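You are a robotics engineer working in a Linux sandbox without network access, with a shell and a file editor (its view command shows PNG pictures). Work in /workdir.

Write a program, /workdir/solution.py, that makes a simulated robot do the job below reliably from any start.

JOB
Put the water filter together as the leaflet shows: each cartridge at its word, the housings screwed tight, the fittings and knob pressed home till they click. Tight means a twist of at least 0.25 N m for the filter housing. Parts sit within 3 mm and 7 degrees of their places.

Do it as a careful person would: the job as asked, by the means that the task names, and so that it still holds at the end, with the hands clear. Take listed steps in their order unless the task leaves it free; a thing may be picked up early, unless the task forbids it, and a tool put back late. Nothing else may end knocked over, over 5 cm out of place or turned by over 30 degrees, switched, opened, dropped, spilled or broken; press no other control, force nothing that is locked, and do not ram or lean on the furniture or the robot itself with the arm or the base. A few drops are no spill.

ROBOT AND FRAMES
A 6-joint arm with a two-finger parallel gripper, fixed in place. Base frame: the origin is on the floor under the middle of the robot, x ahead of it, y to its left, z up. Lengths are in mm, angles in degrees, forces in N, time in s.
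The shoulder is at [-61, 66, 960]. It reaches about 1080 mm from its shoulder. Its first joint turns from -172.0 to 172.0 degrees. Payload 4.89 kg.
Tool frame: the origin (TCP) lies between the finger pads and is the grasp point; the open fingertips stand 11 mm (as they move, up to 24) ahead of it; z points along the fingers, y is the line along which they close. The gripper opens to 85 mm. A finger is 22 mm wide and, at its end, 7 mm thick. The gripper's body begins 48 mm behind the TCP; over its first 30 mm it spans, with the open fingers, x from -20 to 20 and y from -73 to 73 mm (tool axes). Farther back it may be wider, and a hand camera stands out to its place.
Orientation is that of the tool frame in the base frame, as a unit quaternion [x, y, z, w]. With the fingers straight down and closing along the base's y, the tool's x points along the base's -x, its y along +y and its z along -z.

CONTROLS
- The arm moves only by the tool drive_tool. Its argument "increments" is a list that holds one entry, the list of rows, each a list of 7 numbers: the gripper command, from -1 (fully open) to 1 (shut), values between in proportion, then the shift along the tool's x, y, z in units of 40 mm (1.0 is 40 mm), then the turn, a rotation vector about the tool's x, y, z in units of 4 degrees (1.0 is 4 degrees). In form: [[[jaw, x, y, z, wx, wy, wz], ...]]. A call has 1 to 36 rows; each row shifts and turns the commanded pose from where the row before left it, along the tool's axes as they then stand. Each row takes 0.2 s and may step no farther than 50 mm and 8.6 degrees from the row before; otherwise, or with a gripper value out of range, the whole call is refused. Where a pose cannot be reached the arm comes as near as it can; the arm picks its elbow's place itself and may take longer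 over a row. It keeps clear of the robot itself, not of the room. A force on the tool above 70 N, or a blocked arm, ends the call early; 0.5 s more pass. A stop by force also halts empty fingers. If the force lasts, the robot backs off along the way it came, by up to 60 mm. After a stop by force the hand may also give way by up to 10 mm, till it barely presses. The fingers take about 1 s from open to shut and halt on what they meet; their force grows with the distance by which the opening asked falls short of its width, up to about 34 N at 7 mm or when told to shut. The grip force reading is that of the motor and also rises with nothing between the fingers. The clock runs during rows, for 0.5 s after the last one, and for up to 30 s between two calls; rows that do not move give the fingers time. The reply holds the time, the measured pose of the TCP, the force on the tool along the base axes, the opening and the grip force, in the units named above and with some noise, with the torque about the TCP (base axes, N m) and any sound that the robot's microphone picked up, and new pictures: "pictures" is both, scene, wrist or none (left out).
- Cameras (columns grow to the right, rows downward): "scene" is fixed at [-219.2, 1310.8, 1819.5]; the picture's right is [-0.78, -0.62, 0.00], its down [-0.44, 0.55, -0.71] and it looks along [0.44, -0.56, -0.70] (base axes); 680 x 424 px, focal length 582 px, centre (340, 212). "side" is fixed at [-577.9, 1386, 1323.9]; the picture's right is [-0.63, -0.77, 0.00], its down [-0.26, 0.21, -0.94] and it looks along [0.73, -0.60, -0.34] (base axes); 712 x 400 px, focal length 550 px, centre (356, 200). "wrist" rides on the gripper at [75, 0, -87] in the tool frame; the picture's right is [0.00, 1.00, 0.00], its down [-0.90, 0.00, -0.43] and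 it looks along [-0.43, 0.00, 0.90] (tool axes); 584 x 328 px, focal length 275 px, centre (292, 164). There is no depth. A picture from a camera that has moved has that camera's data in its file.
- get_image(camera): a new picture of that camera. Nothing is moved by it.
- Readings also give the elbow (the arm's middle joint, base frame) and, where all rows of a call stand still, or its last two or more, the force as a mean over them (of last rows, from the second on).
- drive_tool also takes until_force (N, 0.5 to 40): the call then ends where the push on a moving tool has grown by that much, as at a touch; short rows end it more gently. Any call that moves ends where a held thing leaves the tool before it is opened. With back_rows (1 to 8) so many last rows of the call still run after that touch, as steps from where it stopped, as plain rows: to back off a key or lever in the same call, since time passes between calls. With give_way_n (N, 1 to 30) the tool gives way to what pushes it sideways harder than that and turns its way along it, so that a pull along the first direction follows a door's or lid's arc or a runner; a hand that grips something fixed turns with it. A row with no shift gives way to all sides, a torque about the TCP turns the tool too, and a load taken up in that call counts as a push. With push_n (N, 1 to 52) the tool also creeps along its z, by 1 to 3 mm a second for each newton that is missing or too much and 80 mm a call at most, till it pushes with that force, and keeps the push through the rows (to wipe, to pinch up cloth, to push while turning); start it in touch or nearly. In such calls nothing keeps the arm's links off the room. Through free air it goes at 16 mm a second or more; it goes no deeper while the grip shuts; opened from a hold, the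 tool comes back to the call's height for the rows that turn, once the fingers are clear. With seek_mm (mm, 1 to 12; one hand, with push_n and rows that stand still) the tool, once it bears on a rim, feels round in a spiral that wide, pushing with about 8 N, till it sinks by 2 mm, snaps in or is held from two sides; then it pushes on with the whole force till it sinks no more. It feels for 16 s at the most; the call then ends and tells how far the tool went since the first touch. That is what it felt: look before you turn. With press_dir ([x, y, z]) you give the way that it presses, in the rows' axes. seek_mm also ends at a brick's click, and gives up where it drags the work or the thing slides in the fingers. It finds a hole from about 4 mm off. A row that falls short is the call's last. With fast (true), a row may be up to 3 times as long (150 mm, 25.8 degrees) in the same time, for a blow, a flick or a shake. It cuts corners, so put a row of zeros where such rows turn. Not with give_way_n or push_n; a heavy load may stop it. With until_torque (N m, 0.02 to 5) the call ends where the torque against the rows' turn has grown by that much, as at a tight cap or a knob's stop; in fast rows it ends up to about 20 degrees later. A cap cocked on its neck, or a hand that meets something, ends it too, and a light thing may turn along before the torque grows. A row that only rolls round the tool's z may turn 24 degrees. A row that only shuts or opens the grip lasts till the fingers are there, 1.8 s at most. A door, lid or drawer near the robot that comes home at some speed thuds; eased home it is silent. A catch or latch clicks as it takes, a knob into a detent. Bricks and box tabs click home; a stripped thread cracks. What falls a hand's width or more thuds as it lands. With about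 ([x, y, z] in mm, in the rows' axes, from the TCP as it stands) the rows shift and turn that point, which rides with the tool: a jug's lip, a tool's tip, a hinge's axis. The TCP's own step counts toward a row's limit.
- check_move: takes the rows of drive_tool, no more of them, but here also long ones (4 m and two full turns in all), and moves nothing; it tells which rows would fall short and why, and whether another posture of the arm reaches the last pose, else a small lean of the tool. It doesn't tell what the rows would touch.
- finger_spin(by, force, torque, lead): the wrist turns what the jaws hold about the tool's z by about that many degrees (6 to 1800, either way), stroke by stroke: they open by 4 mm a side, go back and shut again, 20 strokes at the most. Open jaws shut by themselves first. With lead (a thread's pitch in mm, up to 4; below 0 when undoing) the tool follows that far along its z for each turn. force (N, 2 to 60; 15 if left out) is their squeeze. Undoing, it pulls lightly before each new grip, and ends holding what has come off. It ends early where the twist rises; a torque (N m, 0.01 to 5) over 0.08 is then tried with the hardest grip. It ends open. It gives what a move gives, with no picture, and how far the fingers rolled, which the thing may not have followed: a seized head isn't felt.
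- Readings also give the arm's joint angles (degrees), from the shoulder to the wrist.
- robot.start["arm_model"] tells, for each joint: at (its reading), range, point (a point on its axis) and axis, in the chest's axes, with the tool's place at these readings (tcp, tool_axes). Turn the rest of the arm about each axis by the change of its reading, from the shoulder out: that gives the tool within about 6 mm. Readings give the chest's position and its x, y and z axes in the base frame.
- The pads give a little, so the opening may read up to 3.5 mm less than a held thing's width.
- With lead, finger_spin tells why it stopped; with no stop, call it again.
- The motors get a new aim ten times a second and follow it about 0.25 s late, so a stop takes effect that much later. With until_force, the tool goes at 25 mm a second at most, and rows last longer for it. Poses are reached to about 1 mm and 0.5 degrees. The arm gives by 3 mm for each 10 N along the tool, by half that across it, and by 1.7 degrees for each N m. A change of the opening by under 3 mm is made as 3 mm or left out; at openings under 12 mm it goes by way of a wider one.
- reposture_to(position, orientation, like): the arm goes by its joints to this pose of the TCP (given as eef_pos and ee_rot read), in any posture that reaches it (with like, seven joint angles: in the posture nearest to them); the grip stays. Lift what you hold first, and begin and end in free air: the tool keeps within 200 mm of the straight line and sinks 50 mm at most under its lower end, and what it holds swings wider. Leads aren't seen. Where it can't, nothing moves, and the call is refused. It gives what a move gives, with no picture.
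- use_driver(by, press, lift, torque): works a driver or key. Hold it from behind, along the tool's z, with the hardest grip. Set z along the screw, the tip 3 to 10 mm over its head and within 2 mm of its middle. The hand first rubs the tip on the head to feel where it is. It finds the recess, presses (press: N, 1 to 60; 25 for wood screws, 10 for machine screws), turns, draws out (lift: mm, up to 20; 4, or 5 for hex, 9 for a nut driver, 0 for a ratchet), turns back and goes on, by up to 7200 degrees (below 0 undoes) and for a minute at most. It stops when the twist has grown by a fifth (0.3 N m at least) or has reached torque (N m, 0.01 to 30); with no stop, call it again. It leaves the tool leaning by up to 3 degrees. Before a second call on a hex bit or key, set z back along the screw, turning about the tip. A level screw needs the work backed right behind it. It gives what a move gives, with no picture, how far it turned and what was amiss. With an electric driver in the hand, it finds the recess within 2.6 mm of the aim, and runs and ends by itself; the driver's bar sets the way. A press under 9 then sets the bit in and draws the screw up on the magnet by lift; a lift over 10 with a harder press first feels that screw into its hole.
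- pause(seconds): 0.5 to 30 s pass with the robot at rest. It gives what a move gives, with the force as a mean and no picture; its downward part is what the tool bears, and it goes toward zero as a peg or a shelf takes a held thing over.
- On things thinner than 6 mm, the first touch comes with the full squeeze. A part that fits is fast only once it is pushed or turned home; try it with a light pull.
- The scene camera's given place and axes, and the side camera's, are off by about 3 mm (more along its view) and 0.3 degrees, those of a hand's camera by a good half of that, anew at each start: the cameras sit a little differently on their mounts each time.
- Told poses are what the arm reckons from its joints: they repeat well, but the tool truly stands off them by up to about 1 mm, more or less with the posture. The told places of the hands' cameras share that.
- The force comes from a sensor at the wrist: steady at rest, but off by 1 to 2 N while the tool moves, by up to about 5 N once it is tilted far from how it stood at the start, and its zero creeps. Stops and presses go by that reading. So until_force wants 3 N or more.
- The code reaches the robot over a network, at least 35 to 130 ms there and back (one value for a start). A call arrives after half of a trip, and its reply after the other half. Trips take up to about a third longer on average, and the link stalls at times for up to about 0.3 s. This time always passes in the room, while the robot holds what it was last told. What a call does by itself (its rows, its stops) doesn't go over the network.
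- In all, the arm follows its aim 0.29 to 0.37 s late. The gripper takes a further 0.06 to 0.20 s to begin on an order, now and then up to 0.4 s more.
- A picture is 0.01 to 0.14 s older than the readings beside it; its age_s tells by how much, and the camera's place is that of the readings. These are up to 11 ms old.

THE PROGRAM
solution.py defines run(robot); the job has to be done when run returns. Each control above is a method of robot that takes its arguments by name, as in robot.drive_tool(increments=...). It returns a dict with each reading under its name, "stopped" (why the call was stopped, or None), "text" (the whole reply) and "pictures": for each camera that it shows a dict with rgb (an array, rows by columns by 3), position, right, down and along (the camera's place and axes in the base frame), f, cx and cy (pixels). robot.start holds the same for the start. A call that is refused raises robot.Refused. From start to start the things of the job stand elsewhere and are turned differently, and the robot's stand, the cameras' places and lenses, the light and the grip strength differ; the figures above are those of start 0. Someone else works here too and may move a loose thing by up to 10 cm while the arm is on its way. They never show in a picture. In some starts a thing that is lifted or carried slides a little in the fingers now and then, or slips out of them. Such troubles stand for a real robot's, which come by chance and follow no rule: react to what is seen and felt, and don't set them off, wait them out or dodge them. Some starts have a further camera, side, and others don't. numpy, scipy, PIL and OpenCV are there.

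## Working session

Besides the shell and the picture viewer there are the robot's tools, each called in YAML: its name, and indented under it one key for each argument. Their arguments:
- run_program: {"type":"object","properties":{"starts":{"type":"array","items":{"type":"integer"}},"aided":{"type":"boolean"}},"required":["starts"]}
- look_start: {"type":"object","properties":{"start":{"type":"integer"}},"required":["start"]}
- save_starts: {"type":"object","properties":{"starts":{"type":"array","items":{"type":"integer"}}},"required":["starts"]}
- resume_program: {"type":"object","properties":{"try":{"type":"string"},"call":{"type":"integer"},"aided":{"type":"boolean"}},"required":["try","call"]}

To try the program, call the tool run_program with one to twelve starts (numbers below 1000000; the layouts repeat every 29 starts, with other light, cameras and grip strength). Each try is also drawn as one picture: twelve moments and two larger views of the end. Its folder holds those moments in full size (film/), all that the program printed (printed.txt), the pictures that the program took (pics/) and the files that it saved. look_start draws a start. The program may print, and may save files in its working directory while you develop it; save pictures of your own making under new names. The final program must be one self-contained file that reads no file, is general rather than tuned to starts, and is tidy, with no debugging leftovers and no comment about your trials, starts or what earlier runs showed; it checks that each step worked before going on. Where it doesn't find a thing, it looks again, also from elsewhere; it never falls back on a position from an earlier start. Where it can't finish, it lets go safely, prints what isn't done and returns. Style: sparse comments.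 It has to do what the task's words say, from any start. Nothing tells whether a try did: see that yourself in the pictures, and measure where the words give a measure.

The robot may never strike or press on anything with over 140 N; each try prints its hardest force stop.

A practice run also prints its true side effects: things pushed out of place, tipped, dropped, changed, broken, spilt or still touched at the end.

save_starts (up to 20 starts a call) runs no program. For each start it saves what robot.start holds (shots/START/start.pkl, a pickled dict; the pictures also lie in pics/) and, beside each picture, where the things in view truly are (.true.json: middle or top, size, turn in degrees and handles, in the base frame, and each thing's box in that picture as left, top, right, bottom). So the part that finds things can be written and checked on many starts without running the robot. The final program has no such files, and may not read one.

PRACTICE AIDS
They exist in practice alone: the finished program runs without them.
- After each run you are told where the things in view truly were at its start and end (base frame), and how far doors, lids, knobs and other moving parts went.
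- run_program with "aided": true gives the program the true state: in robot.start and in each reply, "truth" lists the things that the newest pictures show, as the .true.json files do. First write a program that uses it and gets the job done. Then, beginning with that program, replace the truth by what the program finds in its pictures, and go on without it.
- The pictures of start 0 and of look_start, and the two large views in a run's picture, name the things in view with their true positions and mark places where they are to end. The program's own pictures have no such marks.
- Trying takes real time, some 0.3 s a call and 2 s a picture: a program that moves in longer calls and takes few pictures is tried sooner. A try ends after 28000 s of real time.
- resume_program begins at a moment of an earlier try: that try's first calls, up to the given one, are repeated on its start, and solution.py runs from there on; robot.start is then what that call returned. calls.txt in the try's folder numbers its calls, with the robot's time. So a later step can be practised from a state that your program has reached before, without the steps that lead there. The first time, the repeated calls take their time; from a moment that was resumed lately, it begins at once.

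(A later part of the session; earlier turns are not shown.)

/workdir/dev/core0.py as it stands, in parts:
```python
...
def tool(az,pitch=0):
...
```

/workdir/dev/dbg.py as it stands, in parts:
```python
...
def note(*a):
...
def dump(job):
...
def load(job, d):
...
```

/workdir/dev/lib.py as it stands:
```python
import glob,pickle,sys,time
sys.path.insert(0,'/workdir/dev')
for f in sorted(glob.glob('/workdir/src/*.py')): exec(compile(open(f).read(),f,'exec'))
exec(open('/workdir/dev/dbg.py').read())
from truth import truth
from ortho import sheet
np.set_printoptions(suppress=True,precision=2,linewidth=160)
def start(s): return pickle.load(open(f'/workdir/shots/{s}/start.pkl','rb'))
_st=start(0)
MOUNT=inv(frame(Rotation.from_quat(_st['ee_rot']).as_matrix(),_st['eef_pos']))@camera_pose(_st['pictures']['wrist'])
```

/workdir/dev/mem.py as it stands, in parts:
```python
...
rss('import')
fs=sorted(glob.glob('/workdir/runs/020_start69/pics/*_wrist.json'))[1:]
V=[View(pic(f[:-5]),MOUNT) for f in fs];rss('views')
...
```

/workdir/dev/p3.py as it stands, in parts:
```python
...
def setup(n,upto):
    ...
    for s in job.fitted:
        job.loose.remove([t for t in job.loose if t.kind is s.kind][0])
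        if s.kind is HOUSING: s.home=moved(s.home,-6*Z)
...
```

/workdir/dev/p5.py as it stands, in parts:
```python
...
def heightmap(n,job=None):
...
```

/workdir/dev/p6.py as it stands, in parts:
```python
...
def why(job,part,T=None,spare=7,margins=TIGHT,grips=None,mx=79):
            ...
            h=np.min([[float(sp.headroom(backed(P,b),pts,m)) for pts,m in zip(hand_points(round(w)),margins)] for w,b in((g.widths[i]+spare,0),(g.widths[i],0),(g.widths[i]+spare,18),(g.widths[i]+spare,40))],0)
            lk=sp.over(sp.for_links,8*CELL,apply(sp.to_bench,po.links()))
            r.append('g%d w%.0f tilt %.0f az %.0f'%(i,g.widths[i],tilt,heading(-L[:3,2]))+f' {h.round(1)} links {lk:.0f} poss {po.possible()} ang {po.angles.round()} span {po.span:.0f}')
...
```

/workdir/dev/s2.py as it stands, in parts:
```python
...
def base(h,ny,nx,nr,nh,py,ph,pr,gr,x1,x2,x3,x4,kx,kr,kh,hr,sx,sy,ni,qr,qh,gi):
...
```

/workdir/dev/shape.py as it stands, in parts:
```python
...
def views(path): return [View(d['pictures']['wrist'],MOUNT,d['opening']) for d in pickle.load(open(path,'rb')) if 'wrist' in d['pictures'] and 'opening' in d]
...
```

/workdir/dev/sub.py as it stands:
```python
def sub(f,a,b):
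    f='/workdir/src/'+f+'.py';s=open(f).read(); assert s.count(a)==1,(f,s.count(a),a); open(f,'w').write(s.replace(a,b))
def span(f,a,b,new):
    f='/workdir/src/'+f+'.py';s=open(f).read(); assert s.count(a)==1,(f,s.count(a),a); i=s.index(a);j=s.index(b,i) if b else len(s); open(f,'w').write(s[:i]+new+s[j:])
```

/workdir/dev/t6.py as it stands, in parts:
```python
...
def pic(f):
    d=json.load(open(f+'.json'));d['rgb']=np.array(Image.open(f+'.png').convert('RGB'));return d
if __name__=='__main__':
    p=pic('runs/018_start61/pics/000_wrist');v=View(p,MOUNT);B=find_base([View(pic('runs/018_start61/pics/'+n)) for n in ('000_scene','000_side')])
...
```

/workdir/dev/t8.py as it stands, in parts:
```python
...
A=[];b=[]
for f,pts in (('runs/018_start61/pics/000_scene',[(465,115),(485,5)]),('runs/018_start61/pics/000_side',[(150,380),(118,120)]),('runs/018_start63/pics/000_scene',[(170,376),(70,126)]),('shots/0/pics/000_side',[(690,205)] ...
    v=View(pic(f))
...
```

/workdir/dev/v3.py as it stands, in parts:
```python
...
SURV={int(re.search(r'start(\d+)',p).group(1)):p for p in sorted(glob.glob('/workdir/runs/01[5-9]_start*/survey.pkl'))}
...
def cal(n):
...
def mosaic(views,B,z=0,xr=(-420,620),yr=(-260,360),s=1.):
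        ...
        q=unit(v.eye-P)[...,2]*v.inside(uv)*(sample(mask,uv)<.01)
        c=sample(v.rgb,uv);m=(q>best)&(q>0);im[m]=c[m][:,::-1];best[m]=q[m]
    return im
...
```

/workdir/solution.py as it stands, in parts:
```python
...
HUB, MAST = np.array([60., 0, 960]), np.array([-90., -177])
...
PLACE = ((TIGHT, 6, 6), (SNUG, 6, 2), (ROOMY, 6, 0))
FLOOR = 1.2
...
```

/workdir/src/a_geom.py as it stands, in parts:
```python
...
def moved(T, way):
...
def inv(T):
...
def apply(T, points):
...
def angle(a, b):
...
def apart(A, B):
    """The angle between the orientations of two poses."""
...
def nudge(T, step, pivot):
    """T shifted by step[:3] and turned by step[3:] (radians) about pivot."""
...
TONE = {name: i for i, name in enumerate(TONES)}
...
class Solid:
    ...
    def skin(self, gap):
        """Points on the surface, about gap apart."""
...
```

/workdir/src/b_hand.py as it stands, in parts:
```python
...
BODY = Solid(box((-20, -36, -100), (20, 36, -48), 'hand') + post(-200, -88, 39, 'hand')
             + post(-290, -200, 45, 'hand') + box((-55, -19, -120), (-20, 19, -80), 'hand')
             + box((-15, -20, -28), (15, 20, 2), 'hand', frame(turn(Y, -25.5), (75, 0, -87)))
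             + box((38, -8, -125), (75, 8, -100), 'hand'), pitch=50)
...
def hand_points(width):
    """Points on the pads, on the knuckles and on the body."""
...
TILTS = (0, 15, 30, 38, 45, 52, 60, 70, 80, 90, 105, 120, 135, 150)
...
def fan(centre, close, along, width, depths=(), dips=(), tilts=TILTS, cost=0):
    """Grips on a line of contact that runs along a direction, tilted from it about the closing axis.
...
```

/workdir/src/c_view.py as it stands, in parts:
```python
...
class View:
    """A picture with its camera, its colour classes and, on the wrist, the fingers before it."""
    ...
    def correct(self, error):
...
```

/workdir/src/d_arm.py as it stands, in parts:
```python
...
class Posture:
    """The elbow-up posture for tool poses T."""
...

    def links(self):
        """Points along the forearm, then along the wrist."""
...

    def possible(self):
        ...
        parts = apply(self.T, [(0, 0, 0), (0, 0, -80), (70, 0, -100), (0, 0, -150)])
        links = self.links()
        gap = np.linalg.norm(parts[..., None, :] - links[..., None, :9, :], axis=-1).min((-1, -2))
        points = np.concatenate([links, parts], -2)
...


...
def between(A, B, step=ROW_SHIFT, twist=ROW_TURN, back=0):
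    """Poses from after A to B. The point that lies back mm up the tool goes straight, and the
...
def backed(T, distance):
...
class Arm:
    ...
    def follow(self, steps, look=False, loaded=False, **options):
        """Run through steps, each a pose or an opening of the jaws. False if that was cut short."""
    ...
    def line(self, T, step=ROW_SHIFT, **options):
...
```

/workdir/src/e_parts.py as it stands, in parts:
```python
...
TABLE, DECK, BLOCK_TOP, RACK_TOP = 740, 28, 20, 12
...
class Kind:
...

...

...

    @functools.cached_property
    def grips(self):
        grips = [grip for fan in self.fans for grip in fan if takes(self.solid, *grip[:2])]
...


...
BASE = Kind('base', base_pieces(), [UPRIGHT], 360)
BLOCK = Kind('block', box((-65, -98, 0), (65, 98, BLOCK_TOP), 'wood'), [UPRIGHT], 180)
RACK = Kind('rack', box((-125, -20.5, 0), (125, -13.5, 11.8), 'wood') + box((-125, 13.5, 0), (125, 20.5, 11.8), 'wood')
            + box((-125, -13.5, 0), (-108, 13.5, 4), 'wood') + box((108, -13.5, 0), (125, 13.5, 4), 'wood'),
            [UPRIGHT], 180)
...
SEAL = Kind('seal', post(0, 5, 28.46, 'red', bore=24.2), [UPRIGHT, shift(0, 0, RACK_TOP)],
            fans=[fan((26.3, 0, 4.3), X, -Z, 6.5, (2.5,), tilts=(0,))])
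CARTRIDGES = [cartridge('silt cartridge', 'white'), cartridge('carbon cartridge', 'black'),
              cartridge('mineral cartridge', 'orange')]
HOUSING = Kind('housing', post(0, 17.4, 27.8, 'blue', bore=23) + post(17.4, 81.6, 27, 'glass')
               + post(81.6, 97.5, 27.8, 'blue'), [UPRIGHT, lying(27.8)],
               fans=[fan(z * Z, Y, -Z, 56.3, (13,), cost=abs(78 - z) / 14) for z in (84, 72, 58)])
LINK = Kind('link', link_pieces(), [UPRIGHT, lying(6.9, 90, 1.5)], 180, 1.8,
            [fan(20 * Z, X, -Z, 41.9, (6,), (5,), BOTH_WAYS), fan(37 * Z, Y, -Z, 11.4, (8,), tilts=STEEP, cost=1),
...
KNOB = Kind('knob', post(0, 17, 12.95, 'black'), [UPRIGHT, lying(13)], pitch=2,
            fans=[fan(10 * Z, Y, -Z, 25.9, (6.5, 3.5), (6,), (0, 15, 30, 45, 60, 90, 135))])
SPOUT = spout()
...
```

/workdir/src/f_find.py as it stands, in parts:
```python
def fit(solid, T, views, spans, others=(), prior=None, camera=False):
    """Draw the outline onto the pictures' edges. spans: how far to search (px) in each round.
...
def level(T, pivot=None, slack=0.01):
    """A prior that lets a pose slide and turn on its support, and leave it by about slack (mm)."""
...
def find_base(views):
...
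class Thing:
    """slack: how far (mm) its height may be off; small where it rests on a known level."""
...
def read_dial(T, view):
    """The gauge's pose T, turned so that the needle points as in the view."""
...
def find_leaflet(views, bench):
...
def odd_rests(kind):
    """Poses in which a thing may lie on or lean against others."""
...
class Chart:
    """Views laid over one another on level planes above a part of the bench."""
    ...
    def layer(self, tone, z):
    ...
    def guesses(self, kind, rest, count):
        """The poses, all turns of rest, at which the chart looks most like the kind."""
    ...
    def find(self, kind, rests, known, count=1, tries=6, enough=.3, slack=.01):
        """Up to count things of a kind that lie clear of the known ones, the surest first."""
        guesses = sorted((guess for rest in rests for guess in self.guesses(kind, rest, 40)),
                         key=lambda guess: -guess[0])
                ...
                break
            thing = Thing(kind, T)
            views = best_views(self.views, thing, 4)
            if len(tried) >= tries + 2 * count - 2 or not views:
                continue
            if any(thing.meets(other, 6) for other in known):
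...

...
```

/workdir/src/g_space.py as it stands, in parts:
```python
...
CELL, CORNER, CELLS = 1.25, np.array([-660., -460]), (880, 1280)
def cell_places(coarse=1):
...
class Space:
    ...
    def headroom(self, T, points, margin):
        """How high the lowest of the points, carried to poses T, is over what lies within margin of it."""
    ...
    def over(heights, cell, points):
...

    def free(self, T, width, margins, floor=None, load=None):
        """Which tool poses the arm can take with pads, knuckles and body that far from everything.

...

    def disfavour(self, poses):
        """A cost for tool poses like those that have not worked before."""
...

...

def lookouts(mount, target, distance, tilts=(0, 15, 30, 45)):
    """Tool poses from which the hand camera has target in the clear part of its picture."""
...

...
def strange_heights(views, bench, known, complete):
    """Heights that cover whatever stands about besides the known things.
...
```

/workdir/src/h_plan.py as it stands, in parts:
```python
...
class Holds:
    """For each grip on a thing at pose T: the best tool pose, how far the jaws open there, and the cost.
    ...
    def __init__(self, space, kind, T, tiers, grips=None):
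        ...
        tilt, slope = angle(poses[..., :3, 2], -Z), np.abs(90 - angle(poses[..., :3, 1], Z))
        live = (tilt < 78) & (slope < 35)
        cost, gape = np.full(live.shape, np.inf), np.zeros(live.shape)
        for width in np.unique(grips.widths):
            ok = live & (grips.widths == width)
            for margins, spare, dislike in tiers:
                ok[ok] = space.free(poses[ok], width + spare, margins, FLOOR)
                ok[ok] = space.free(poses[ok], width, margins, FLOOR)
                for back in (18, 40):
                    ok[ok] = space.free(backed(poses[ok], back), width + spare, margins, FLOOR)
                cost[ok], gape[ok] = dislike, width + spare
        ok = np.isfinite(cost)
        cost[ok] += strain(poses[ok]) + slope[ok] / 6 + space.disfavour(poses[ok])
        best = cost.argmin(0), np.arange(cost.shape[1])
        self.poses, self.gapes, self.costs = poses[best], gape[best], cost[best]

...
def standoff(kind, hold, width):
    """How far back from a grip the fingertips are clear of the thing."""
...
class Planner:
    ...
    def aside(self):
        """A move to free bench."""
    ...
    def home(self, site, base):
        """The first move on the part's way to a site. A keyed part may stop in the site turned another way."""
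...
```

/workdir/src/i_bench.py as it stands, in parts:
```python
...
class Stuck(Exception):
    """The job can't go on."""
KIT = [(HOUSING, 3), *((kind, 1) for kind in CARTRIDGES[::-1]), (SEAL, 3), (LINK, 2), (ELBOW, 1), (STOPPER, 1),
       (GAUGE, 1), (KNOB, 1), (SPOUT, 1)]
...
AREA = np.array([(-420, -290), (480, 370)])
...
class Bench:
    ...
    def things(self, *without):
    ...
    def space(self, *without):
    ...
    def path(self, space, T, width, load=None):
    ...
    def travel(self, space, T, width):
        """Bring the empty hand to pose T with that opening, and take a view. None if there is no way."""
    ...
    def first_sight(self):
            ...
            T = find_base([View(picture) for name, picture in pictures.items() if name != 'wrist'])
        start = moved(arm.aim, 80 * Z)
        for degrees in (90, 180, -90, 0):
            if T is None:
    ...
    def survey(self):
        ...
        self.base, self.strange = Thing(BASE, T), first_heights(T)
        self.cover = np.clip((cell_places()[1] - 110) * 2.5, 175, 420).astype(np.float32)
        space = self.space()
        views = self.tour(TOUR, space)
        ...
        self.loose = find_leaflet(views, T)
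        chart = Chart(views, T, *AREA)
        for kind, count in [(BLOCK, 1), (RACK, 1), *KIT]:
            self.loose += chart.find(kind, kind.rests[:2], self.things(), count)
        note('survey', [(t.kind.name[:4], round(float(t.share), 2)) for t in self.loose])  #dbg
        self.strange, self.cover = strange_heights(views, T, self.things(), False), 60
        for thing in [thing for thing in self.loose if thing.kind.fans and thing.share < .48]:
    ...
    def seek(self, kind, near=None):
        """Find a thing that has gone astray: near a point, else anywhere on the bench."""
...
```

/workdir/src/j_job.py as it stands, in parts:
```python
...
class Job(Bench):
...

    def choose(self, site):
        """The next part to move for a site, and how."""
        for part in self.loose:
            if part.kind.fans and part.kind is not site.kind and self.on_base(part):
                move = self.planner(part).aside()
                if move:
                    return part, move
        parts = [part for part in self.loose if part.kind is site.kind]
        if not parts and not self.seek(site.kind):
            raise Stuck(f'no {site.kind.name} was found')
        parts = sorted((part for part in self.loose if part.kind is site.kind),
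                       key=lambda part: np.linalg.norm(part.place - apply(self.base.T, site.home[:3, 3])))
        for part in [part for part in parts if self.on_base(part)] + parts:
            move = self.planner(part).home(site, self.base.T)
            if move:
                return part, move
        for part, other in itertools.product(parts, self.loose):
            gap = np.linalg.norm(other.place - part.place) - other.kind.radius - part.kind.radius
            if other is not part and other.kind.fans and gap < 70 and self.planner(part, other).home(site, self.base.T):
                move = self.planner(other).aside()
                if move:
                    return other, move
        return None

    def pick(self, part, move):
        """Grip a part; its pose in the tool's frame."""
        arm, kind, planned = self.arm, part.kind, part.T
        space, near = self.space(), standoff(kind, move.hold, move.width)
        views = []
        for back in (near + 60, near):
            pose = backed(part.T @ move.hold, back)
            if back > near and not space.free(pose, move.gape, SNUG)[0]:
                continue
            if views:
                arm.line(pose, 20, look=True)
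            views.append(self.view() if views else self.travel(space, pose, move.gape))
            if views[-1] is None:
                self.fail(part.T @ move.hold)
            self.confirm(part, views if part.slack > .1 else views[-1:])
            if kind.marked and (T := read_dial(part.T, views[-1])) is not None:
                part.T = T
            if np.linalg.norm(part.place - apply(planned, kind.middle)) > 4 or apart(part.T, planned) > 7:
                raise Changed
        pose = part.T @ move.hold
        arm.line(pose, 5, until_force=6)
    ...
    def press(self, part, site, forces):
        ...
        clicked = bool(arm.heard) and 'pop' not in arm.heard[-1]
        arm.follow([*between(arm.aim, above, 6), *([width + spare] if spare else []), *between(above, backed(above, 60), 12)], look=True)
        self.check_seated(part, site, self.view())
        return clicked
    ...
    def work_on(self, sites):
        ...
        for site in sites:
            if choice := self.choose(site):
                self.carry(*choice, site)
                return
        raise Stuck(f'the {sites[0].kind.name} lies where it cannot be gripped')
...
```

```bash
cd /workdir/dev && python - <<'EOF'
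from sub import *
span('j_job','    def choose(self, site):','    def pick(self','''    def choose(self, site):
        """The next thing to do for a site, or None."""
        for part in self.loose:
            if part.kind.fans and part.kind is not site.kind and self.on_base(part):
                if move := self.planner(part).aside():
                    return functools.partial(self.carry, part, move, site)
        if not any(part.kind is site.kind for part in self.loose) and not self.seek(site.kind):
            raise Stuck(f'no {site.kind.name} was found')
        parts = sorted((part for part in self.loose if part.kind is site.kind), key=lambda part: (
            not self.on_base(part), np.linalg.norm(part.place - apply(self.base.T, site.home[:3, 3]))))
        for part in parts:
            if move := self.planner(part).home(site, self.base.T):
                return functools.partial(self.carry, part, move, site)
        for part, other in itertools.product(parts, self.loose):
            gap = np.linalg.norm(other.place - part.place) - other.kind.radius - part.kind.radius
            if other is not part and other.kind.fans and gap < 70 and self.planner(part, other).home(site, self.base.T):
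                if move := self.planner(other).aside():
                    return functools.partial(self.carry, other, move, site)
        for part in parts:
            if drag := self.planner(part).drag():
                return functools.partial(self.drag, part, *drag)
        return None

    def sight_loose(self, part, views):
        """Refit a part to views on the way to it, and give up the plan if it isn't where it was."""
        planned = Thing(part.kind, part.T)
        self.confirm(part, views)
        if part.kind.marked and (T := read_dial(part.T, views[-1])) is not None:
            part.T = T
        if np.linalg.norm(part.place - planned.place) > 4 or apart(part.T, planned.T) > 7:
            raise Changed

    def drag(self, part, pose, way):
        """Slide a part over the bench under the shut fingertips."""
        arm, hold = self.arm, inv(part.T) @ pose
        view = self.travel(self.space(), backed(pose, 60), 0)
        if view is None:
            self.fail(pose)
        self.sight_loose(part, [view])
        arm.line(backed(part.T @ hold, -6), 4, loaded=True, until_force=5)
        arm.line(moved(arm.aim, way), 3, loaded=True, push_n=8)
        note('drag', part.kind.name, way, arm.reply['text'])  #dbg
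        arm.line(backed(arm.aim, 60), 12)
        self.failures.append(pose)
        self.lose(part, part.place + way)

''')
sub('j_job','''            self.confirm(part, views if part.slack > .1 else views[-1:])
            if kind.marked and (T := read_dial(part.T, views[-1])) is not None:
                part.T = T
            if np.linalg.norm(part.place - apply(planned, kind.middle)) > 4 or apart(part.T, planned) > 7:
                raise Changed
''','''            self.sight_loose(part, views if part.slack > .1 else views[-1:])
''')
sub('j_job',"        arm, kind, planned = self.arm, part.kind, part.T\n","        arm, kind = self.arm, part.kind\n")
sub('j_job','''            if choice := self.choose(site):
                self.carry(*choice, site)
''','''            if action := self.choose(site):
                action()
''')
sub('j_job','''        arm.follow([*between(arm.aim, above, 6), *([width + spare] if spare else []), *between(above, backed(above, 60), 12)], look=True)
''','''        arm.follow([width + spare, *between(arm.aim, above, 6), *between(above, backed(above, 60), 12)], look=True)
''')
sub('i_bench','''        self.cover = np.clip((cell_places()[1] - 110) * 2.5, 175, 420).astype(np.float32)
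''','''        self.cover = first_cover(T, self.arm.aim)
''')
sub('i_bench',"        self.strange, self.cover = strange_heights(views, T,","        views += [View(picture) for name, picture in self.arm.robot.start['pictures'].items() if name == 'scene']\n        self.strange, self.cover = strange_heights(views, T,")
sub('i_bench',"        chart = Chart(views, T, *AREA)\n","        chart = Chart(views[:], T, *AREA)\n")
sub('i_bench',"        start = moved(arm.aim, 80 * Z)\n","""        slew = Posture(arm.aim).angles[0]
        if slew < -100:
            arm.line(nudge(arm.aim, np.radians([0, 0, 0, 0, 0, -100 - slew]), HUB))
        start = moved(arm.aim, max(TABLE + 350 - arm.aim[2, 3], 0) * Z)
""")
sub('g_space','def lookouts','''def first_cover(bench, tool):
    """Heights that cover the unseen bench: higher towards the leaflet, but not where the hand already is."""
    x, y = cell_places()
    here = apply(inv(bench), tool[:3, 3])
    return np.minimum(np.clip((y - 110) * 2.5, 175, 420),
                      here[2] - 35 + 2 * np.maximum(np.hypot(x - here[0], y - here[1]) - 110, 0)).astype(np.float32)


def lookouts''')
EOF
cat > p1.py <<'EOF'
from v3 import *
from t6 import pic
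import os
def state_from_survey(n):
    d,V,B,E=cal(n);loose=find_leaflet(V[:10],B);ch=Chart(V[:10],B,*AREA);base=Thing(BASE,B)
    for kind,count in [(BLOCK,1),(RACK,1),*KIT]:
        f_=ch.find(kind,kind.rests[:2],[base]+loose,count,enough=.35)
        if len(f_)<count or (kind is SPOUT and n in(50,56)):
            f_=Chart(V,B,*AREA).find(kind,odd_rests(kind)+kind.rests,[base]+loose,count,slack=3);print('odd',n,kind.name,[(t.share,apply(inv(B),t.place)) for t in f_])
        loose+=f_
    H=strange_heights(V[:10]+[View(pic(os.path.dirname(SURV[n])+'/pics/000_scene'))],B,[base]+loose,True)
    return dict(error=E,base=B,frame=B,strange=H[::4,::4].copy(),aim=V[9].tool,loose=[(t.kind.name,t.T,t.slack) for t in loose],fitted=[])
def state_from_pics(p):
    V=[View(pic(f[:-5]),MOUNT) for f in sorted(glob.glob(p+'/pics/*_wrist.json'))[1:13]];S=View(pic(p+'/pics/000_scene'))
    B=find_base(V[3:7]);B=fit(BASE.solid,B,V,(8,8,6,6,5,4,4,3,3,2,2,1.5,1.5),prior=level(B),camera=True)
    loose=find_leaflet(V,B);ch=Chart(V,B,*AREA);base=Thing(BASE,B)
    for kind,count in [(BLOCK,1),(RACK,1),*KIT]:
        f_=ch.find(kind,kind.rests[:2],[base]+loose,count,enough=.35)
        if len(f_)<count:
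            f_+=ch.find(kind,odd_rests(kind)+kind.rests,[base]+loose+f_,count-len(f_),slack=3);print('odd',p,kind.name,[(t.share,apply(inv(B),t.place)) for t in f_])
        loose+=f_
    print(p,[(t.kind.name[:4],round(float(t.share),2)) for t in loose if t.share<.5])
    H=strange_heights(V+[S],B,[base]+loose,True)
    return dict(error=V[0].error,base=B,frame=B,strange=H[::4,::4].copy(),aim=V[9].tool,loose=[(t.kind.name,t.T,t.slack) for t in loose],fitted=[])
def get_state(n):
    f=f'/workdir/dev/states/{n}.pkl';os.makedirs('/workdir/dev/states',exist_ok=True)
    if not os.path.exists(f):
        g=sorted(glob.glob(f'/workdir/runs/*_start{n}/state00.pkl'))
        if g and g[-1]>'/workdir/runs/022': d=pickle.load(open(g[-1],'rb'))
        elif n in SURV: d=state_from_survey(n)
        else: d=state_from_pics([p for p in sorted(glob.glob(f'/workdir/runs/*_start{n}')) if len(glob.glob(p+'/pics/*'))>20][-1])
        pickle.dump(d,open(f,'wb'))
    return pickle.load(open(f,'rb'))
class Dummy:
    start=start(0)
def plan_all(n,verbose=False):
    d=get_state(n);job=Job(Dummy);load(job,d);job.arm.aim=d['aim'];job.extent=[Thing(t.kind,t.T) for t in job.things()]
    job.seek=lambda k:None;out=[];t0=time.time();moves=0
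    for step in job.steps:
        for _ in range(12):
            sites=[s for s in step if s not in job.fitted]
            if not sites: break
            t1=time.time()
            for site in sites:
                try: c=job.choose(site)
                except Stuck: c=None
                if c: break
            else: out.append('FAIL '+sites[0].kind.name);print(n,n%29,' '.join(out),flush=True);return job
            moves+=1
            if c.func==job.drag:
                part,pose,way=c.args;part.T=moved(part.T,way);out.append(f'DRAG {part.kind.name[:4]}');continue
            part,m,_=c.args;near=standoff(part.kind,m.hold,m.width)
            p=job.path(job.space(),backed(part.T@m.hold,near),m.gape)
            til=[int(angle((T@m.hold)[:3,2],-Z)) for T in (part.T,m.target)]
            part.T=m.target;job.arm.aim=backed(part.T@m.hold,near);dt=time.time()-t1
            fin=job.sits(part,site) and part.kind is site.kind
            if m.cost>13 or not fin or p is None or verbose: out.append(f"{part.kind.name[:4]}{'' if fin else '>port' if m.seated else '>table'}({m.cost:.0f},{til[0]}/{til[1]},w{m.width:.0f}{',%.0fs'%dt if dt>4 else ''}){'' if p else 'NOPATH'}")
            if fin:
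                if part.kind is HOUSING: site.home=moved(site.home,-6*Z)
                elif part.kind not in CARTRIDGES:
                    sp=7 if part.kind is SPOUT else 0
                    h=Holds(job.space(part),part.kind,job.base.T@site.home,[(a,sp,c) for a,_,c in PLACE],presses(part.kind))
                    if h.costs.min()>4 and part.kind is not SEAL: out.append(f'press {part.kind.name} {h.costs.min():.0f}')
                job.loose.remove(part);job.fitted.append(site)
        else: out.append('LOOP')
    print(n,n%29,' '.join(out),'| %d moves %.0fs'%(moves,time.time()-t0),flush=True);return job
if __name__=='__main__':
    for n in eval(sys.argv[1]): plan_all(n,len(sys.argv)>2)
EOF
export OMP_NUM_THREADS=1 OPENBLAS_NUM_THREADS=1
(timeout 560 python p1.py "[60,63,66,61,69,71]" > /tmp/a.txt 2>&1 &  timeout 560 python p1.py "[73,81,68,75,80,82,84]" > /tmp/b.txt 2>&1; wait); cat /tmp/a.txt /tmp/b.txt
```

```text
/workdir/runs/018_start60 []
60 2 link>table(10,14/15,w11) stop>table(20,9/10,w16,11s) elbo>table(24,10/9,w33,15s) elbo>port(17,37/51,w33,5s) spou>table(19,4/4,w9,6s) | 21 moves 57s
/workdir/runs/018_start63 [('rack', 0.46), ('spou', 0.48)]
63 5 hous>table(10,15/14,w56) hous>table(15,33/60,w56,7s) link(15,45/44,w42) stop>table(18,0/0,w28,6s) elbo>table(26,0/0,w13,13s) elbo>port(15,51/37,w33) spou>table(19,4/4,w9,8s) | 22 moves 54s
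/workdir/runs/018_start66 [('rack', 0.49)]
66 8 hous>table(15,21/15,w56) stop>table(17,30/29,w16) elbo>table(23,10/10,w33,5s) elbo>port(17,38/52,w33,4s) spou>port(13,34/59,w9) | 21 moves 31s
/workdir/runs/020_start73 [('rack', 0.48), ('gaug', 0.5)]
73 15 elbo>port(20,29/59,w33,6s) spou>table(15,4/4,w9,7s) | 18 moves 31s
/workdir/runs/020_start81 []
81 23 hous(17,24/69,w56) stop>table(12,0/0,w16,4s) elbo>table(22,0/0,w33,12s) elbo>port(15,52/37,w33) spou>table(13,25/25,w16,7s) | 20 moves 40s
/workdir/runs/020_start68 [('gaug', 0.46), ('spou', 0.49)]
68 10 hous>table(9,14/15,w56,6s) elbo>table(26,14/14,w36,13s) elbo>port(15,51/37,w33) spou>port(14,34/60,w9) | 20 moves 38s
odd /workdir/runs/020_start75 knob []
odd /workdir/runs/020_start75 spout []
/workdir/runs/020_start75 [('rack', 0.44), ('mine', 0.45)]
75 17 FAIL housing
/workdir/runs/020_start80 [('rack', 0.48), ('spou', 0.48)]
80 22 DRAG hous hous>table(13,29/29,w56,4s) stop>table(18,0/0,w28) elbo>table(31,0/0,w33,14s) elbo>table(24,19/19,w33,7s) elbo>port(17,37/51,w33,5s) spou>port(14,34/59,w9) | 23 moves 50s
/workdir/runs/020_start82 [('knob', 0.36)]
82 24 hous>table(15,29/30,w56) stop>table(18,14/14,w16) elbo>table(25,0/0,w33,10s) elbo>port(16,37/52,w33) DRAG knob knob>table(20,33/30,w26) spou>port(15,24/69,w9) | 23 moves 35s
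/workdir/runs/020_start84 []
84 26 hous>table(11,29/30,w56) hous>table(11,14/15,w56) link>table(9,15/14,w11) stop>table(16,0/0,w16) elbo>table(23,0/0,w33,6s) elbo>port(16,37/52,w33) spou>table(15,25/25,w16,5s) | 23 moves 37s
```

```bash
cd /workdir/dev && export OMP_NUM_THREADS=1 OPENBLAS_NUM_THREADS=1; ls states; (timeout 200 python p1.py "[61]" > /tmp/a.txt 2>&1 & 
cat > p7.py <<'EOF'
from p5 import *
def both(n):
    p=[p for p in sorted(glob.glob(f'/workdir/runs/*_start{n}')) if len(glob.glob(p+'/pics/*'))>20][-1]
    d=get_state(n);V=[View(pic(f[:-5]),MOUNT) for f in sorted(glob.glob(p+'/pics/*_wrist.json'))[1:11]]
    for v in V: v.correct(d['error'])
    H=heightmap(n);xr=CORNER[0]+CELL*np.array([150,1000]);yr=CORNER[1]+CELL*np.array([120,640])
    return np.hstack([mosaic(V,d['base'],0,xr,yr,1/CELL)[:520,:850],H])
if __name__=='__main__':
    cv2.imwrite('/tmp/hm.png',np.vstack([both(n) for n in eval(sys.argv[1])]))
EOF
sed -i 's/^        job.loose.remove(\[t for t in job.loose if t.kind is s.kind\]\[0\])/        job.loose.remove([t for t in job.loose if t.kind is s.kind][0])/' p3.py; rm -f /tmp/hm.png; python p7.py "[75,80,82]"; wait); cat /tmp/a.txt; grep survey ../runs/020_start75/log.txt
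```

```text
60.pkl
61.pkl
63.pkl
66.pkl
68.pkl
73.pkl
75.pkl
80.pkl
81.pkl
82.pkl
84.pkl
survey [('leaf', 1.0), ('bloc', 0.67), ('rack', 0.44), ('hous', 0.74), ('hous', 0.66), ('hous', 0.58), ('mine', 0.44), ('carb', 0.69), ('silt', 0.76), ('seal', 0.77), ('seal', 0.76), ('seal', 0.74), ('link', 0.7), ('link', 0.65), ('elbo', 0.77), ('stop', 0.75), ('gaug', 0.64), ('spou', 0.33)]
```

View /tmp/hm.png

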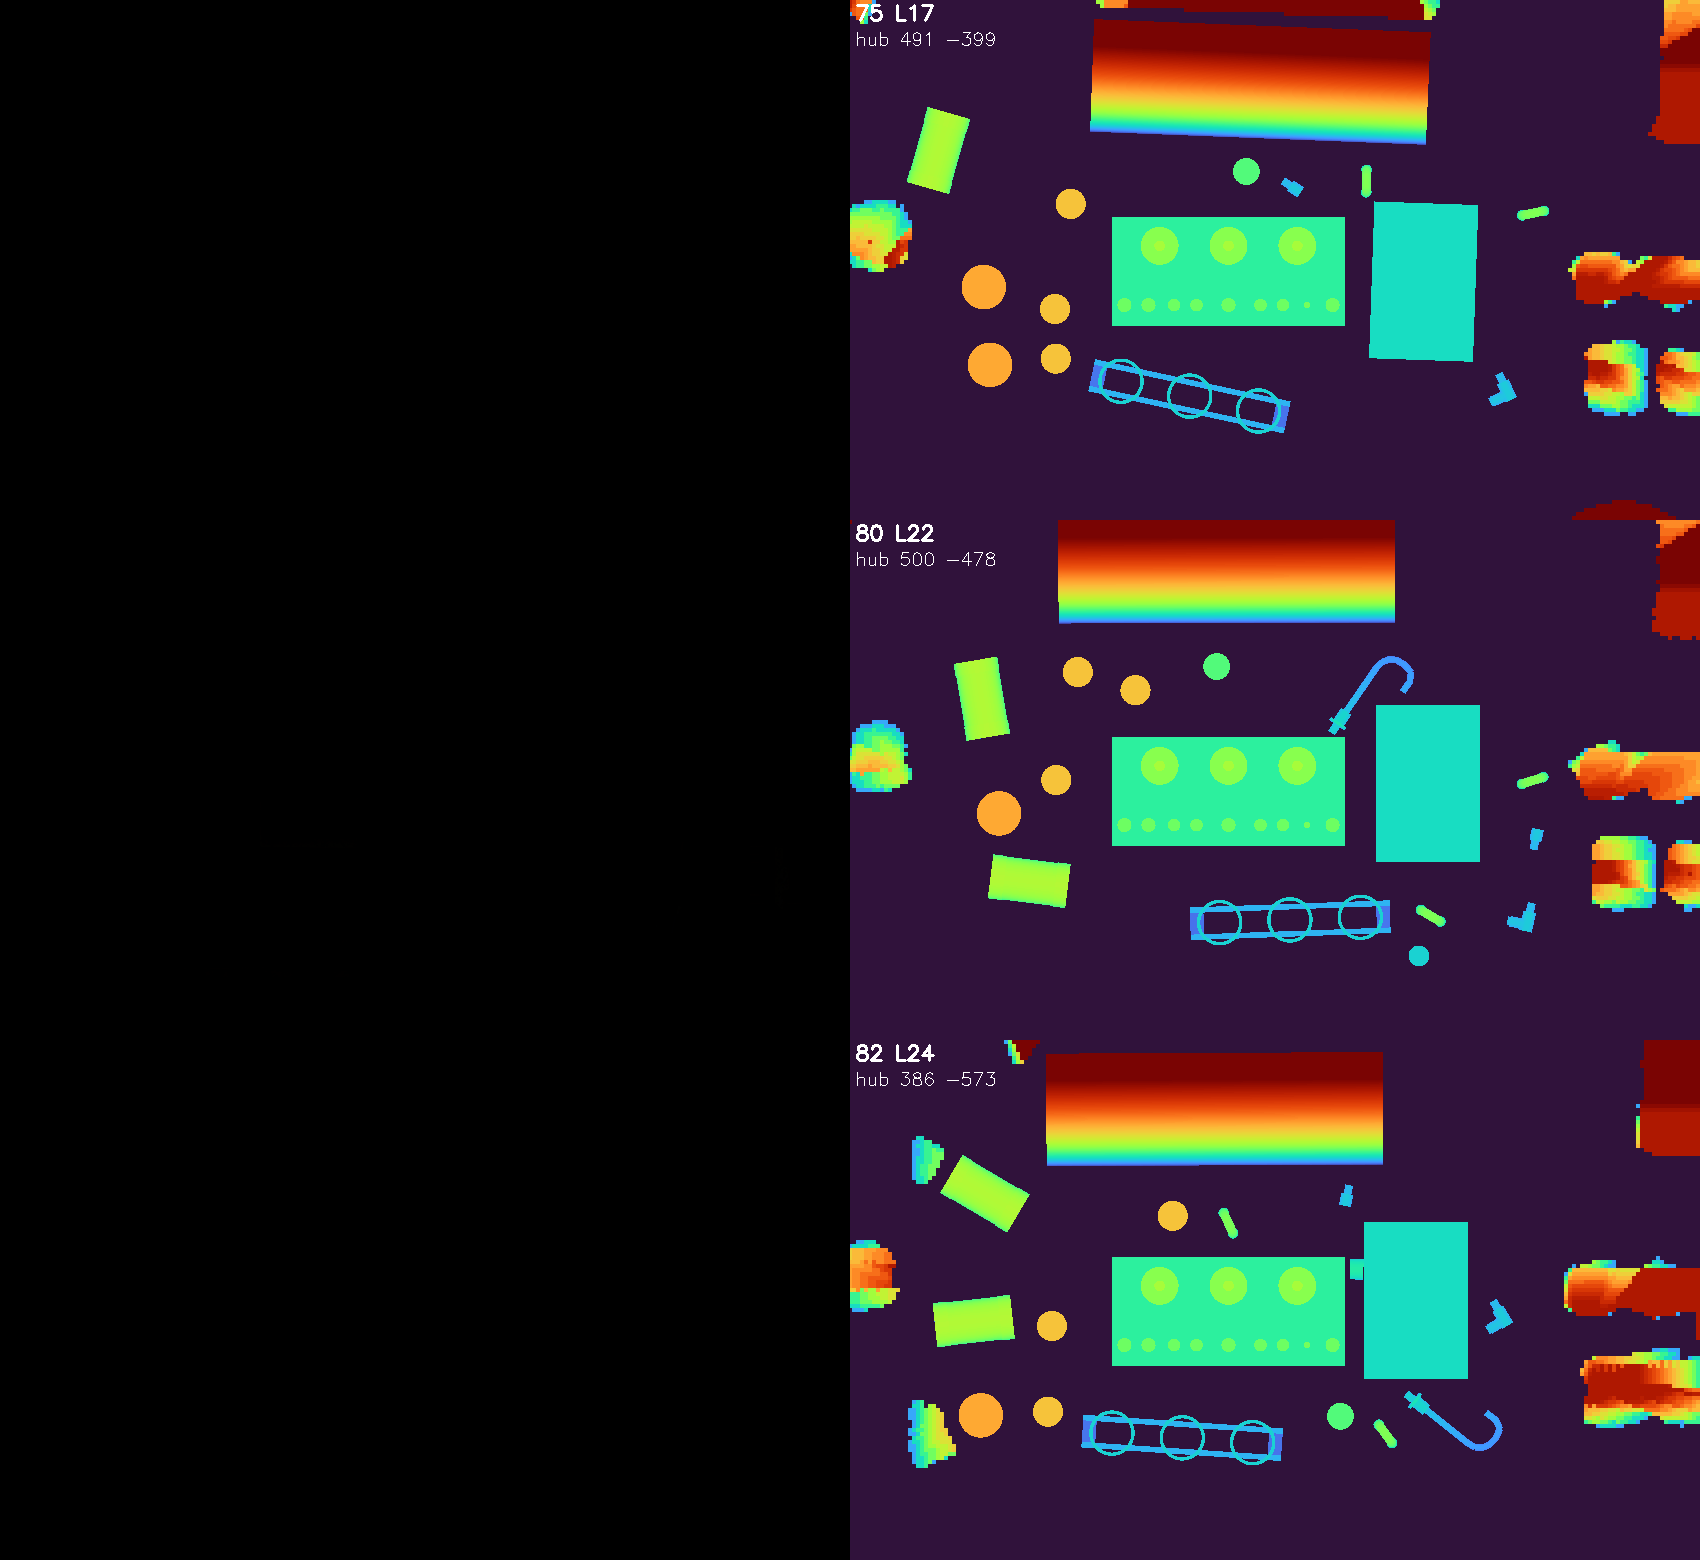

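```bash
cd /workdir/dev && export OMP_NUM_THREADS=1 OPENBLAS_NUM_THREADS=1; sed -i 's/c=sample(v.rgb,uv);/c=255*sample(v.rgb,uv);/' v3.py; (timeout 100 python -c "
import faulthandler;faulthandler.dump_traceback_later(60,exit=True)
from p1 import *
plan_all(61,True)" > /tmp/a.txt 2>&1 & rm -f /tmp/hm.png; python -c "
from p7 import *
cv2.imwrite('/tmp/hm.png',np.hstack([both(n)[:,:850] for n in (75,82)]))"; wait); cat /tmp/a.txt
```

```text
Timeout (0:01:00)!
Thread 0x00007f77ed6ac780 (most recent call first):
  File "/workdir/src/a_geom.py", line ??? in frame
  <invalid frame>
```

View /tmp/hm.png

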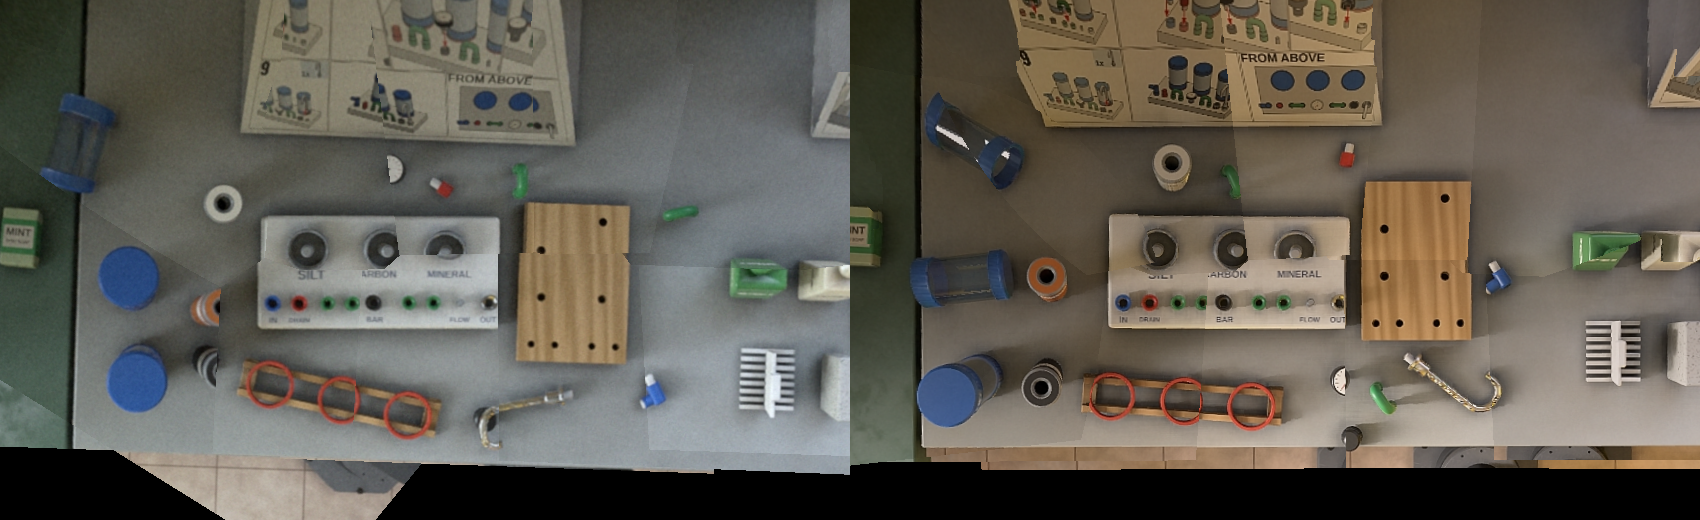

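```bash
cd /workdir/dev && export OMP_NUM_THREADS=1 OPENBLAS_NUM_THREADS=1; (timeout 100 python -c "
import signal
def h(*a): raise RuntimeError
signal.signal(signal.SIGALRM,h);signal.alarm(50)
from p1 import *
plan_all(61,True)" > /tmp/a.txt 2>&1 & cat > p8.py <<'EOF'
from p1 import *
def views_of(n,k=13):
    p=[p for p in sorted(glob.glob(f'/workdir/runs/*_start{n}')) if len(glob.glob(p+'/pics/*'))>20][-1]
    d=get_state(n);V=[View(pic(f[:-5]),MOUNT) for f in sorted(glob.glob(p+'/pics/*_wrist.json'))[1:k]]
    for v in V: v.correct(d['error'])
    job=Job(Dummy);load(job,d);return job,V
if __name__=='__main__':
  ims=[]
  for n in (82,75):
    job,V=views_of(n);ch=Chart(V,job.frame,*AREA);known=[t for t in job.things() if t.kind is not KNOB]
    for r in KNOB.rests: print(n,[(round(float(s),2),apply(inv(job.frame),T[:3,3]).round()[:2]) for s,T in ch.guesses(KNOB,r,8)])
    ch.find(KNOB,KNOB.rests,known);print(Chart.log)
    ims.append(ch.layer(TONE['black'],16)[::-1])
  cv2.imwrite('/tmp/hm.png',cv2.resize(np.hstack(ims)*255,None,fx=2,fy=2))
EOF
rm /tmp/hm.png; python p8.py; wait); grep -v '^    ' /tmp/a.txt
```

```text
82 [(0.65, array([ 157., -203.])), (0.62, array([160., -53.])), (0.61, array([ -50., -158.])), (0.61, array([  35., -163.])), (0.6, array([160.,  67.])), (0.59, array([160.,  32.])), (0.58, array([160.,  50.])), (0.58, array([-377., -223.]))]
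82 [(0.74, array([152., -50.])), (0.71, array([168.,  45.])), (0.71, array([168.,  32.])), (0.7, array([168.,  57.])), (0.7, array([  0., -34.])), (0.7, array([168., -18.])), (0.69, array([168.,   2.])), (0.68, array([ -15., -171.]))]
[(np.float64(0.31), 0.74, array([161., -52.,  13.])), (np.float64(0.36), 0.71, array([160.,  49.,  13.])), (np.float64(0.22), 0.71, array([161.,  33.,  13.])), (np.float64(0.36), 0.7, array([160.,  53.,  13.])), (np.float64(0.14), 0.7, array([161., -16.,  13.])), (np.float64(0.15), 0.69, array([161.,   4.,  13.]))]
75 [(0.78, array([  -5., -165.])), (0.69, array([ -90., -148.])), (0.68, array([  30., -172.])), (0.67, array([ -40., -158.])), (0.66, array([  42., -175.])), (0.63, array([-143., -135.])), (0.62, array([ -58., -155.])), (0.62, array([165., -53.]))]
75 [(0.74, array([  -5., -171.])), (0.7, array([ -93., -154.])), (0.67, array([ -0., -34.])), (0.66, array([ -45., -163.])), (0.64, array([ -58., -161.])), (0.64, array([-132., -146.])), (0.64, array([  38., -180.])), (0.64, array([  30., -178.]))]
[(np.float64(0.19), 0.78, array([  -8., -163.,    9.])), (np.float64(0.17), 0.74, array([  -5., -165.,   13.])), (np.float64(0.25), 0.7, array([ -92., -147.,   13.])), (np.float64(0.24), 0.69, array([ -92., -146.,    8.])), (np.float64(0.18), 0.68, array([  27., -170.,    8.])), (np.float64(0.21), 0.67, array([ -38., -157.,    8.]))]
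Traceback (most recent call last):
  File "<string>", line 6, in <module>
  File "/workdir/dev/p1.py", line 45, in plan_all
  File "/workdir/src/j_job.py", line 84, in choose
  File "/workdir/src/h_plan.py", line 139, in home
  File "/workdir/src/h_plan.py", line 90, in cheapest
  File "/workdir/src/h_plan.py", line 53, in picks
  File "/workdir/src/h_plan.py", line 34, in __init__
  File "/workdir/src/g_space.py", line 63, in free
  File "/workdir/src/d_arm.py", line 47, in possible
  File "/workdir/src/d_arm.py", line 42, in links
  File "<string>", line 3, in h
RuntimeError[ WARN:0@13.981] global loadsave.cpp:1063 imwrite_ Unsupported depth image for selected encoder is fallbacked to CV_8U.
```

View /tmp/hm.png

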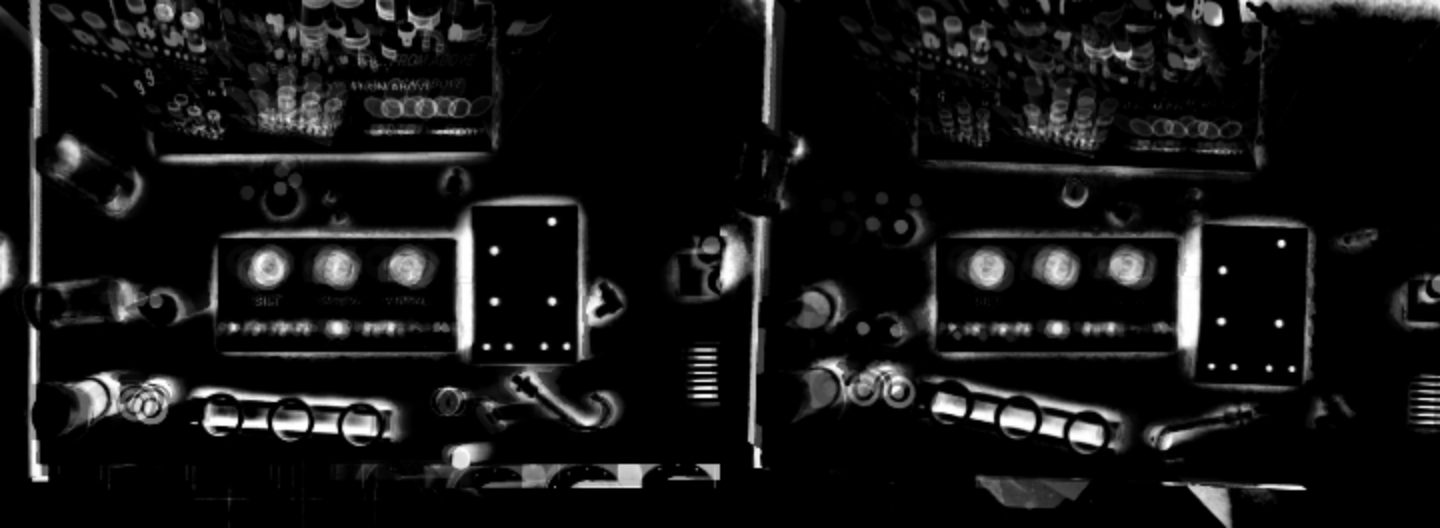

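```bash
cd /workdir/dev && export OMP_NUM_THREADS=1 OPENBLAS_NUM_THREADS=1; python - <<'EOF'
from sub import *
span('g_space','    def free(self','    def disfavour','''    def reaches(self, T):
        """Which tool poses the arm can take with its links clear of everything."""
        posture = Posture(T.reshape(-1, 4, 4))
        return posture.possible() & (self.over(self.for_links, 8 * CELL, apply(self.to_bench, posture.links)) > 0)

    def fits(self, T, ok, width, margins, floor=None, load=None):
        """Which of the tool poses marked ok keep pads, knuckles and body that far from everything.

        floor: how near the pads may come to what is under them. load: points of a held thing.
        """
        tests = list(zip(hand_points(round(width)), margins, (margins[0] if floor is None else floor, *margins[1:])))
        if load is not None:
            tests.append((load, margins[0], margins[0]))
        ok = ok.copy()
        for points, margin, height in tests:
            if ok.any():
                ok[ok] = self.headroom(T[ok], points, margin) > height
        return ok

    def free(self, T, width, margins, floor=None, load=None):
        return self.fits(T.reshape(-1, 4, 4), self.reaches(T), width, margins, floor, load)

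''')
sub('d_arm','    def links(self):','    @functools.cached_property\n    def links(self):')
sub('d_arm','        links = self.links()\n','        links = self.links\n')
span('h_plan','        live = (tilt < 78)','        ok = np.isfinite(cost)','''        live = (tilt < 78) & (slope < 35)
        live[live] = space.headroom(poses[live], BODY.skin(60), 0) > 5
        retreats = [backed(poses, back) for back in (40, 18, 0)]
        for retreat in retreats[::2]:
            live[live] = space.reaches(retreat[live])
        cost, gape = np.full(live.shape, np.inf), np.zeros(live.shape)
        for width in np.unique(grips.widths):
            ok = live & (grips.widths == width)
            for margins, spare, dislike in tiers:
                ok = space.fits(poses, ok, width, margins, FLOOR)
                for retreat in retreats[::-1]:
                    ok = space.fits(retreat, ok, width + spare, margins, FLOOR)
                cost[ok], gape[ok] = dislike, width + spare
''')
sub('e_parts',"fans=[fan(z * Z, Y, -Z, 56.3, (13,), cost=abs(78 - z) / 14) for z in (84, 72, 58)])",
 "fans=[fan(z * Z, Y, -Z, 56.3, (13,), cost=abs(78 - z) / 14) for z in (84, 72, 58)]\n               + [fan(z * Z, Y, -Z, 56.3, (4.5,), tilts=TILTS[5:], cost=4) for z in (68, 44)])")
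span('f_find','        guesses = sorted((guess for rest','            thing = Thing(kind, T)','''        guesses = sorted(((score * (.85 if i and kind is KNOB else 1), T) for i, rest in enumerate(rests)
                          for score, T in self.guesses(kind, rest, 40)), key=lambda guess: -guess[0])
        tried = []
        for score, T in guesses:
            sure = [guessed for share, guessed, _ in tried if share > .55]
            if len(sure) >= count and (score < .8 * min(sure) or len(tried) >= tries + 2 * count - 2):
                break
''')
sub('f_find',"            if len(tried) >= tries + 2 * count - 2 or not views:\n","            if len(tried) >= tries + 2 * count + (12 if kind.radius < 35 else -2) or not views:\n")
EOF
sed -i 's/\.links()/.links/' p6.py t10.py; python p8.py 2>&1 | grep -v "^[0-9]"; sed -i "s/out.append(f'DRAG {part.kind.name\[:4\]}');continue/out.append(f'DRAG {part.kind.name[:4]} {way.round()}');verbose and print(out[-1],flush=True);continue/; s/^            if fin:/            if verbose: print(out[-1],flush=True)\n            if fin:/" p1.py;  timeout 100 python p1.py "[61]" v
```

```text
[ WARN:0@15.770] global loadsave.cpp:1063 imwrite_ Unsupported depth image for selected encoder is fallbacked to CV_8U.
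[(np.float64(0.64), 0.65, array([ 155., -205.,    9.])), (np.float64(0.31), 0.63, array([161., -52.,  13.])), (np.float64(0.3), 0.62, array([158., -52.,   8.])), (np.float64(0.17), 0.61, array([ -47., -158.,    9.])), (np.float64(0.21), 0.61, array([  36., -163.,    9.])), (np.float64(0.36), 0.6, array([160.,  49.,  13.]))]
[(np.float64(0.19), 0.78, array([  -8., -163.,    9.])), (np.float64(0.24), 0.69, array([ -92., -146.,    8.])), (np.float64(0.18), 0.68, array([  27., -170.,    8.])), (np.float64(0.21), 0.67, array([ -38., -157.,    8.])), (np.float64(0.28), 0.66, array([  43., -174.,    8.])), (np.float64(0.17), 0.63, array([  -5., -165.,   13.])), (np.float64(0.35), 0.63, array([-141., -135.,    8.])), (np.float64(0.16), 0.62, array([ -58., -152.,    8.])), (np.float64(0.2), 0.62, array([162., -51.,   8.])), (np.float64(0.25), 0.6, array([ -92., -147.,   13.])), (np.float64(0.18), 0.56, array([ -39., -159.,   13.])), (np.float64(0.15), 0.55, array([162.,   4.,   8.])), (np.float64(0.1), 0.55, array([168., -24.,   8.])), (np.float64(0.32), 0.55, array([-124., -139.,    8.])), (np.float64(0.13), 0.55, array([ -58., -154.,   13.])), (np.float64(0.26), 0.55, array([-126., -140.,   13.])), (np.float64(0.18), 0.55, array([162.,  25.,   9.])), (np.float64(0.21), 0.54, array([  42., -175.,   13.])), (np.float64(0.14), 0.54, array([  28., -172.,   13.])), (np.float64(0.16), 0.54, array([164.,  37.,   9.]))]
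seal(12,0/0,w6)
seal(12,0/0,w6)
seal(12,0/0,w6)
silt(1,0/0,w37)
carb(1,0/0,w37)
mine(1,0/0,w37)
hous(7,29/59,w56)
hous(6,19/70,w56)
hous(5,20/69,w56)
link(3,15/15,w42)
link(2,0/0,w42)
stop>table(14,0/0,w16)
stop(7,45/45,w16)
DRAG elbo [ 8. 44.  0.]
DRAG elbo [23. 39.  0.]
```

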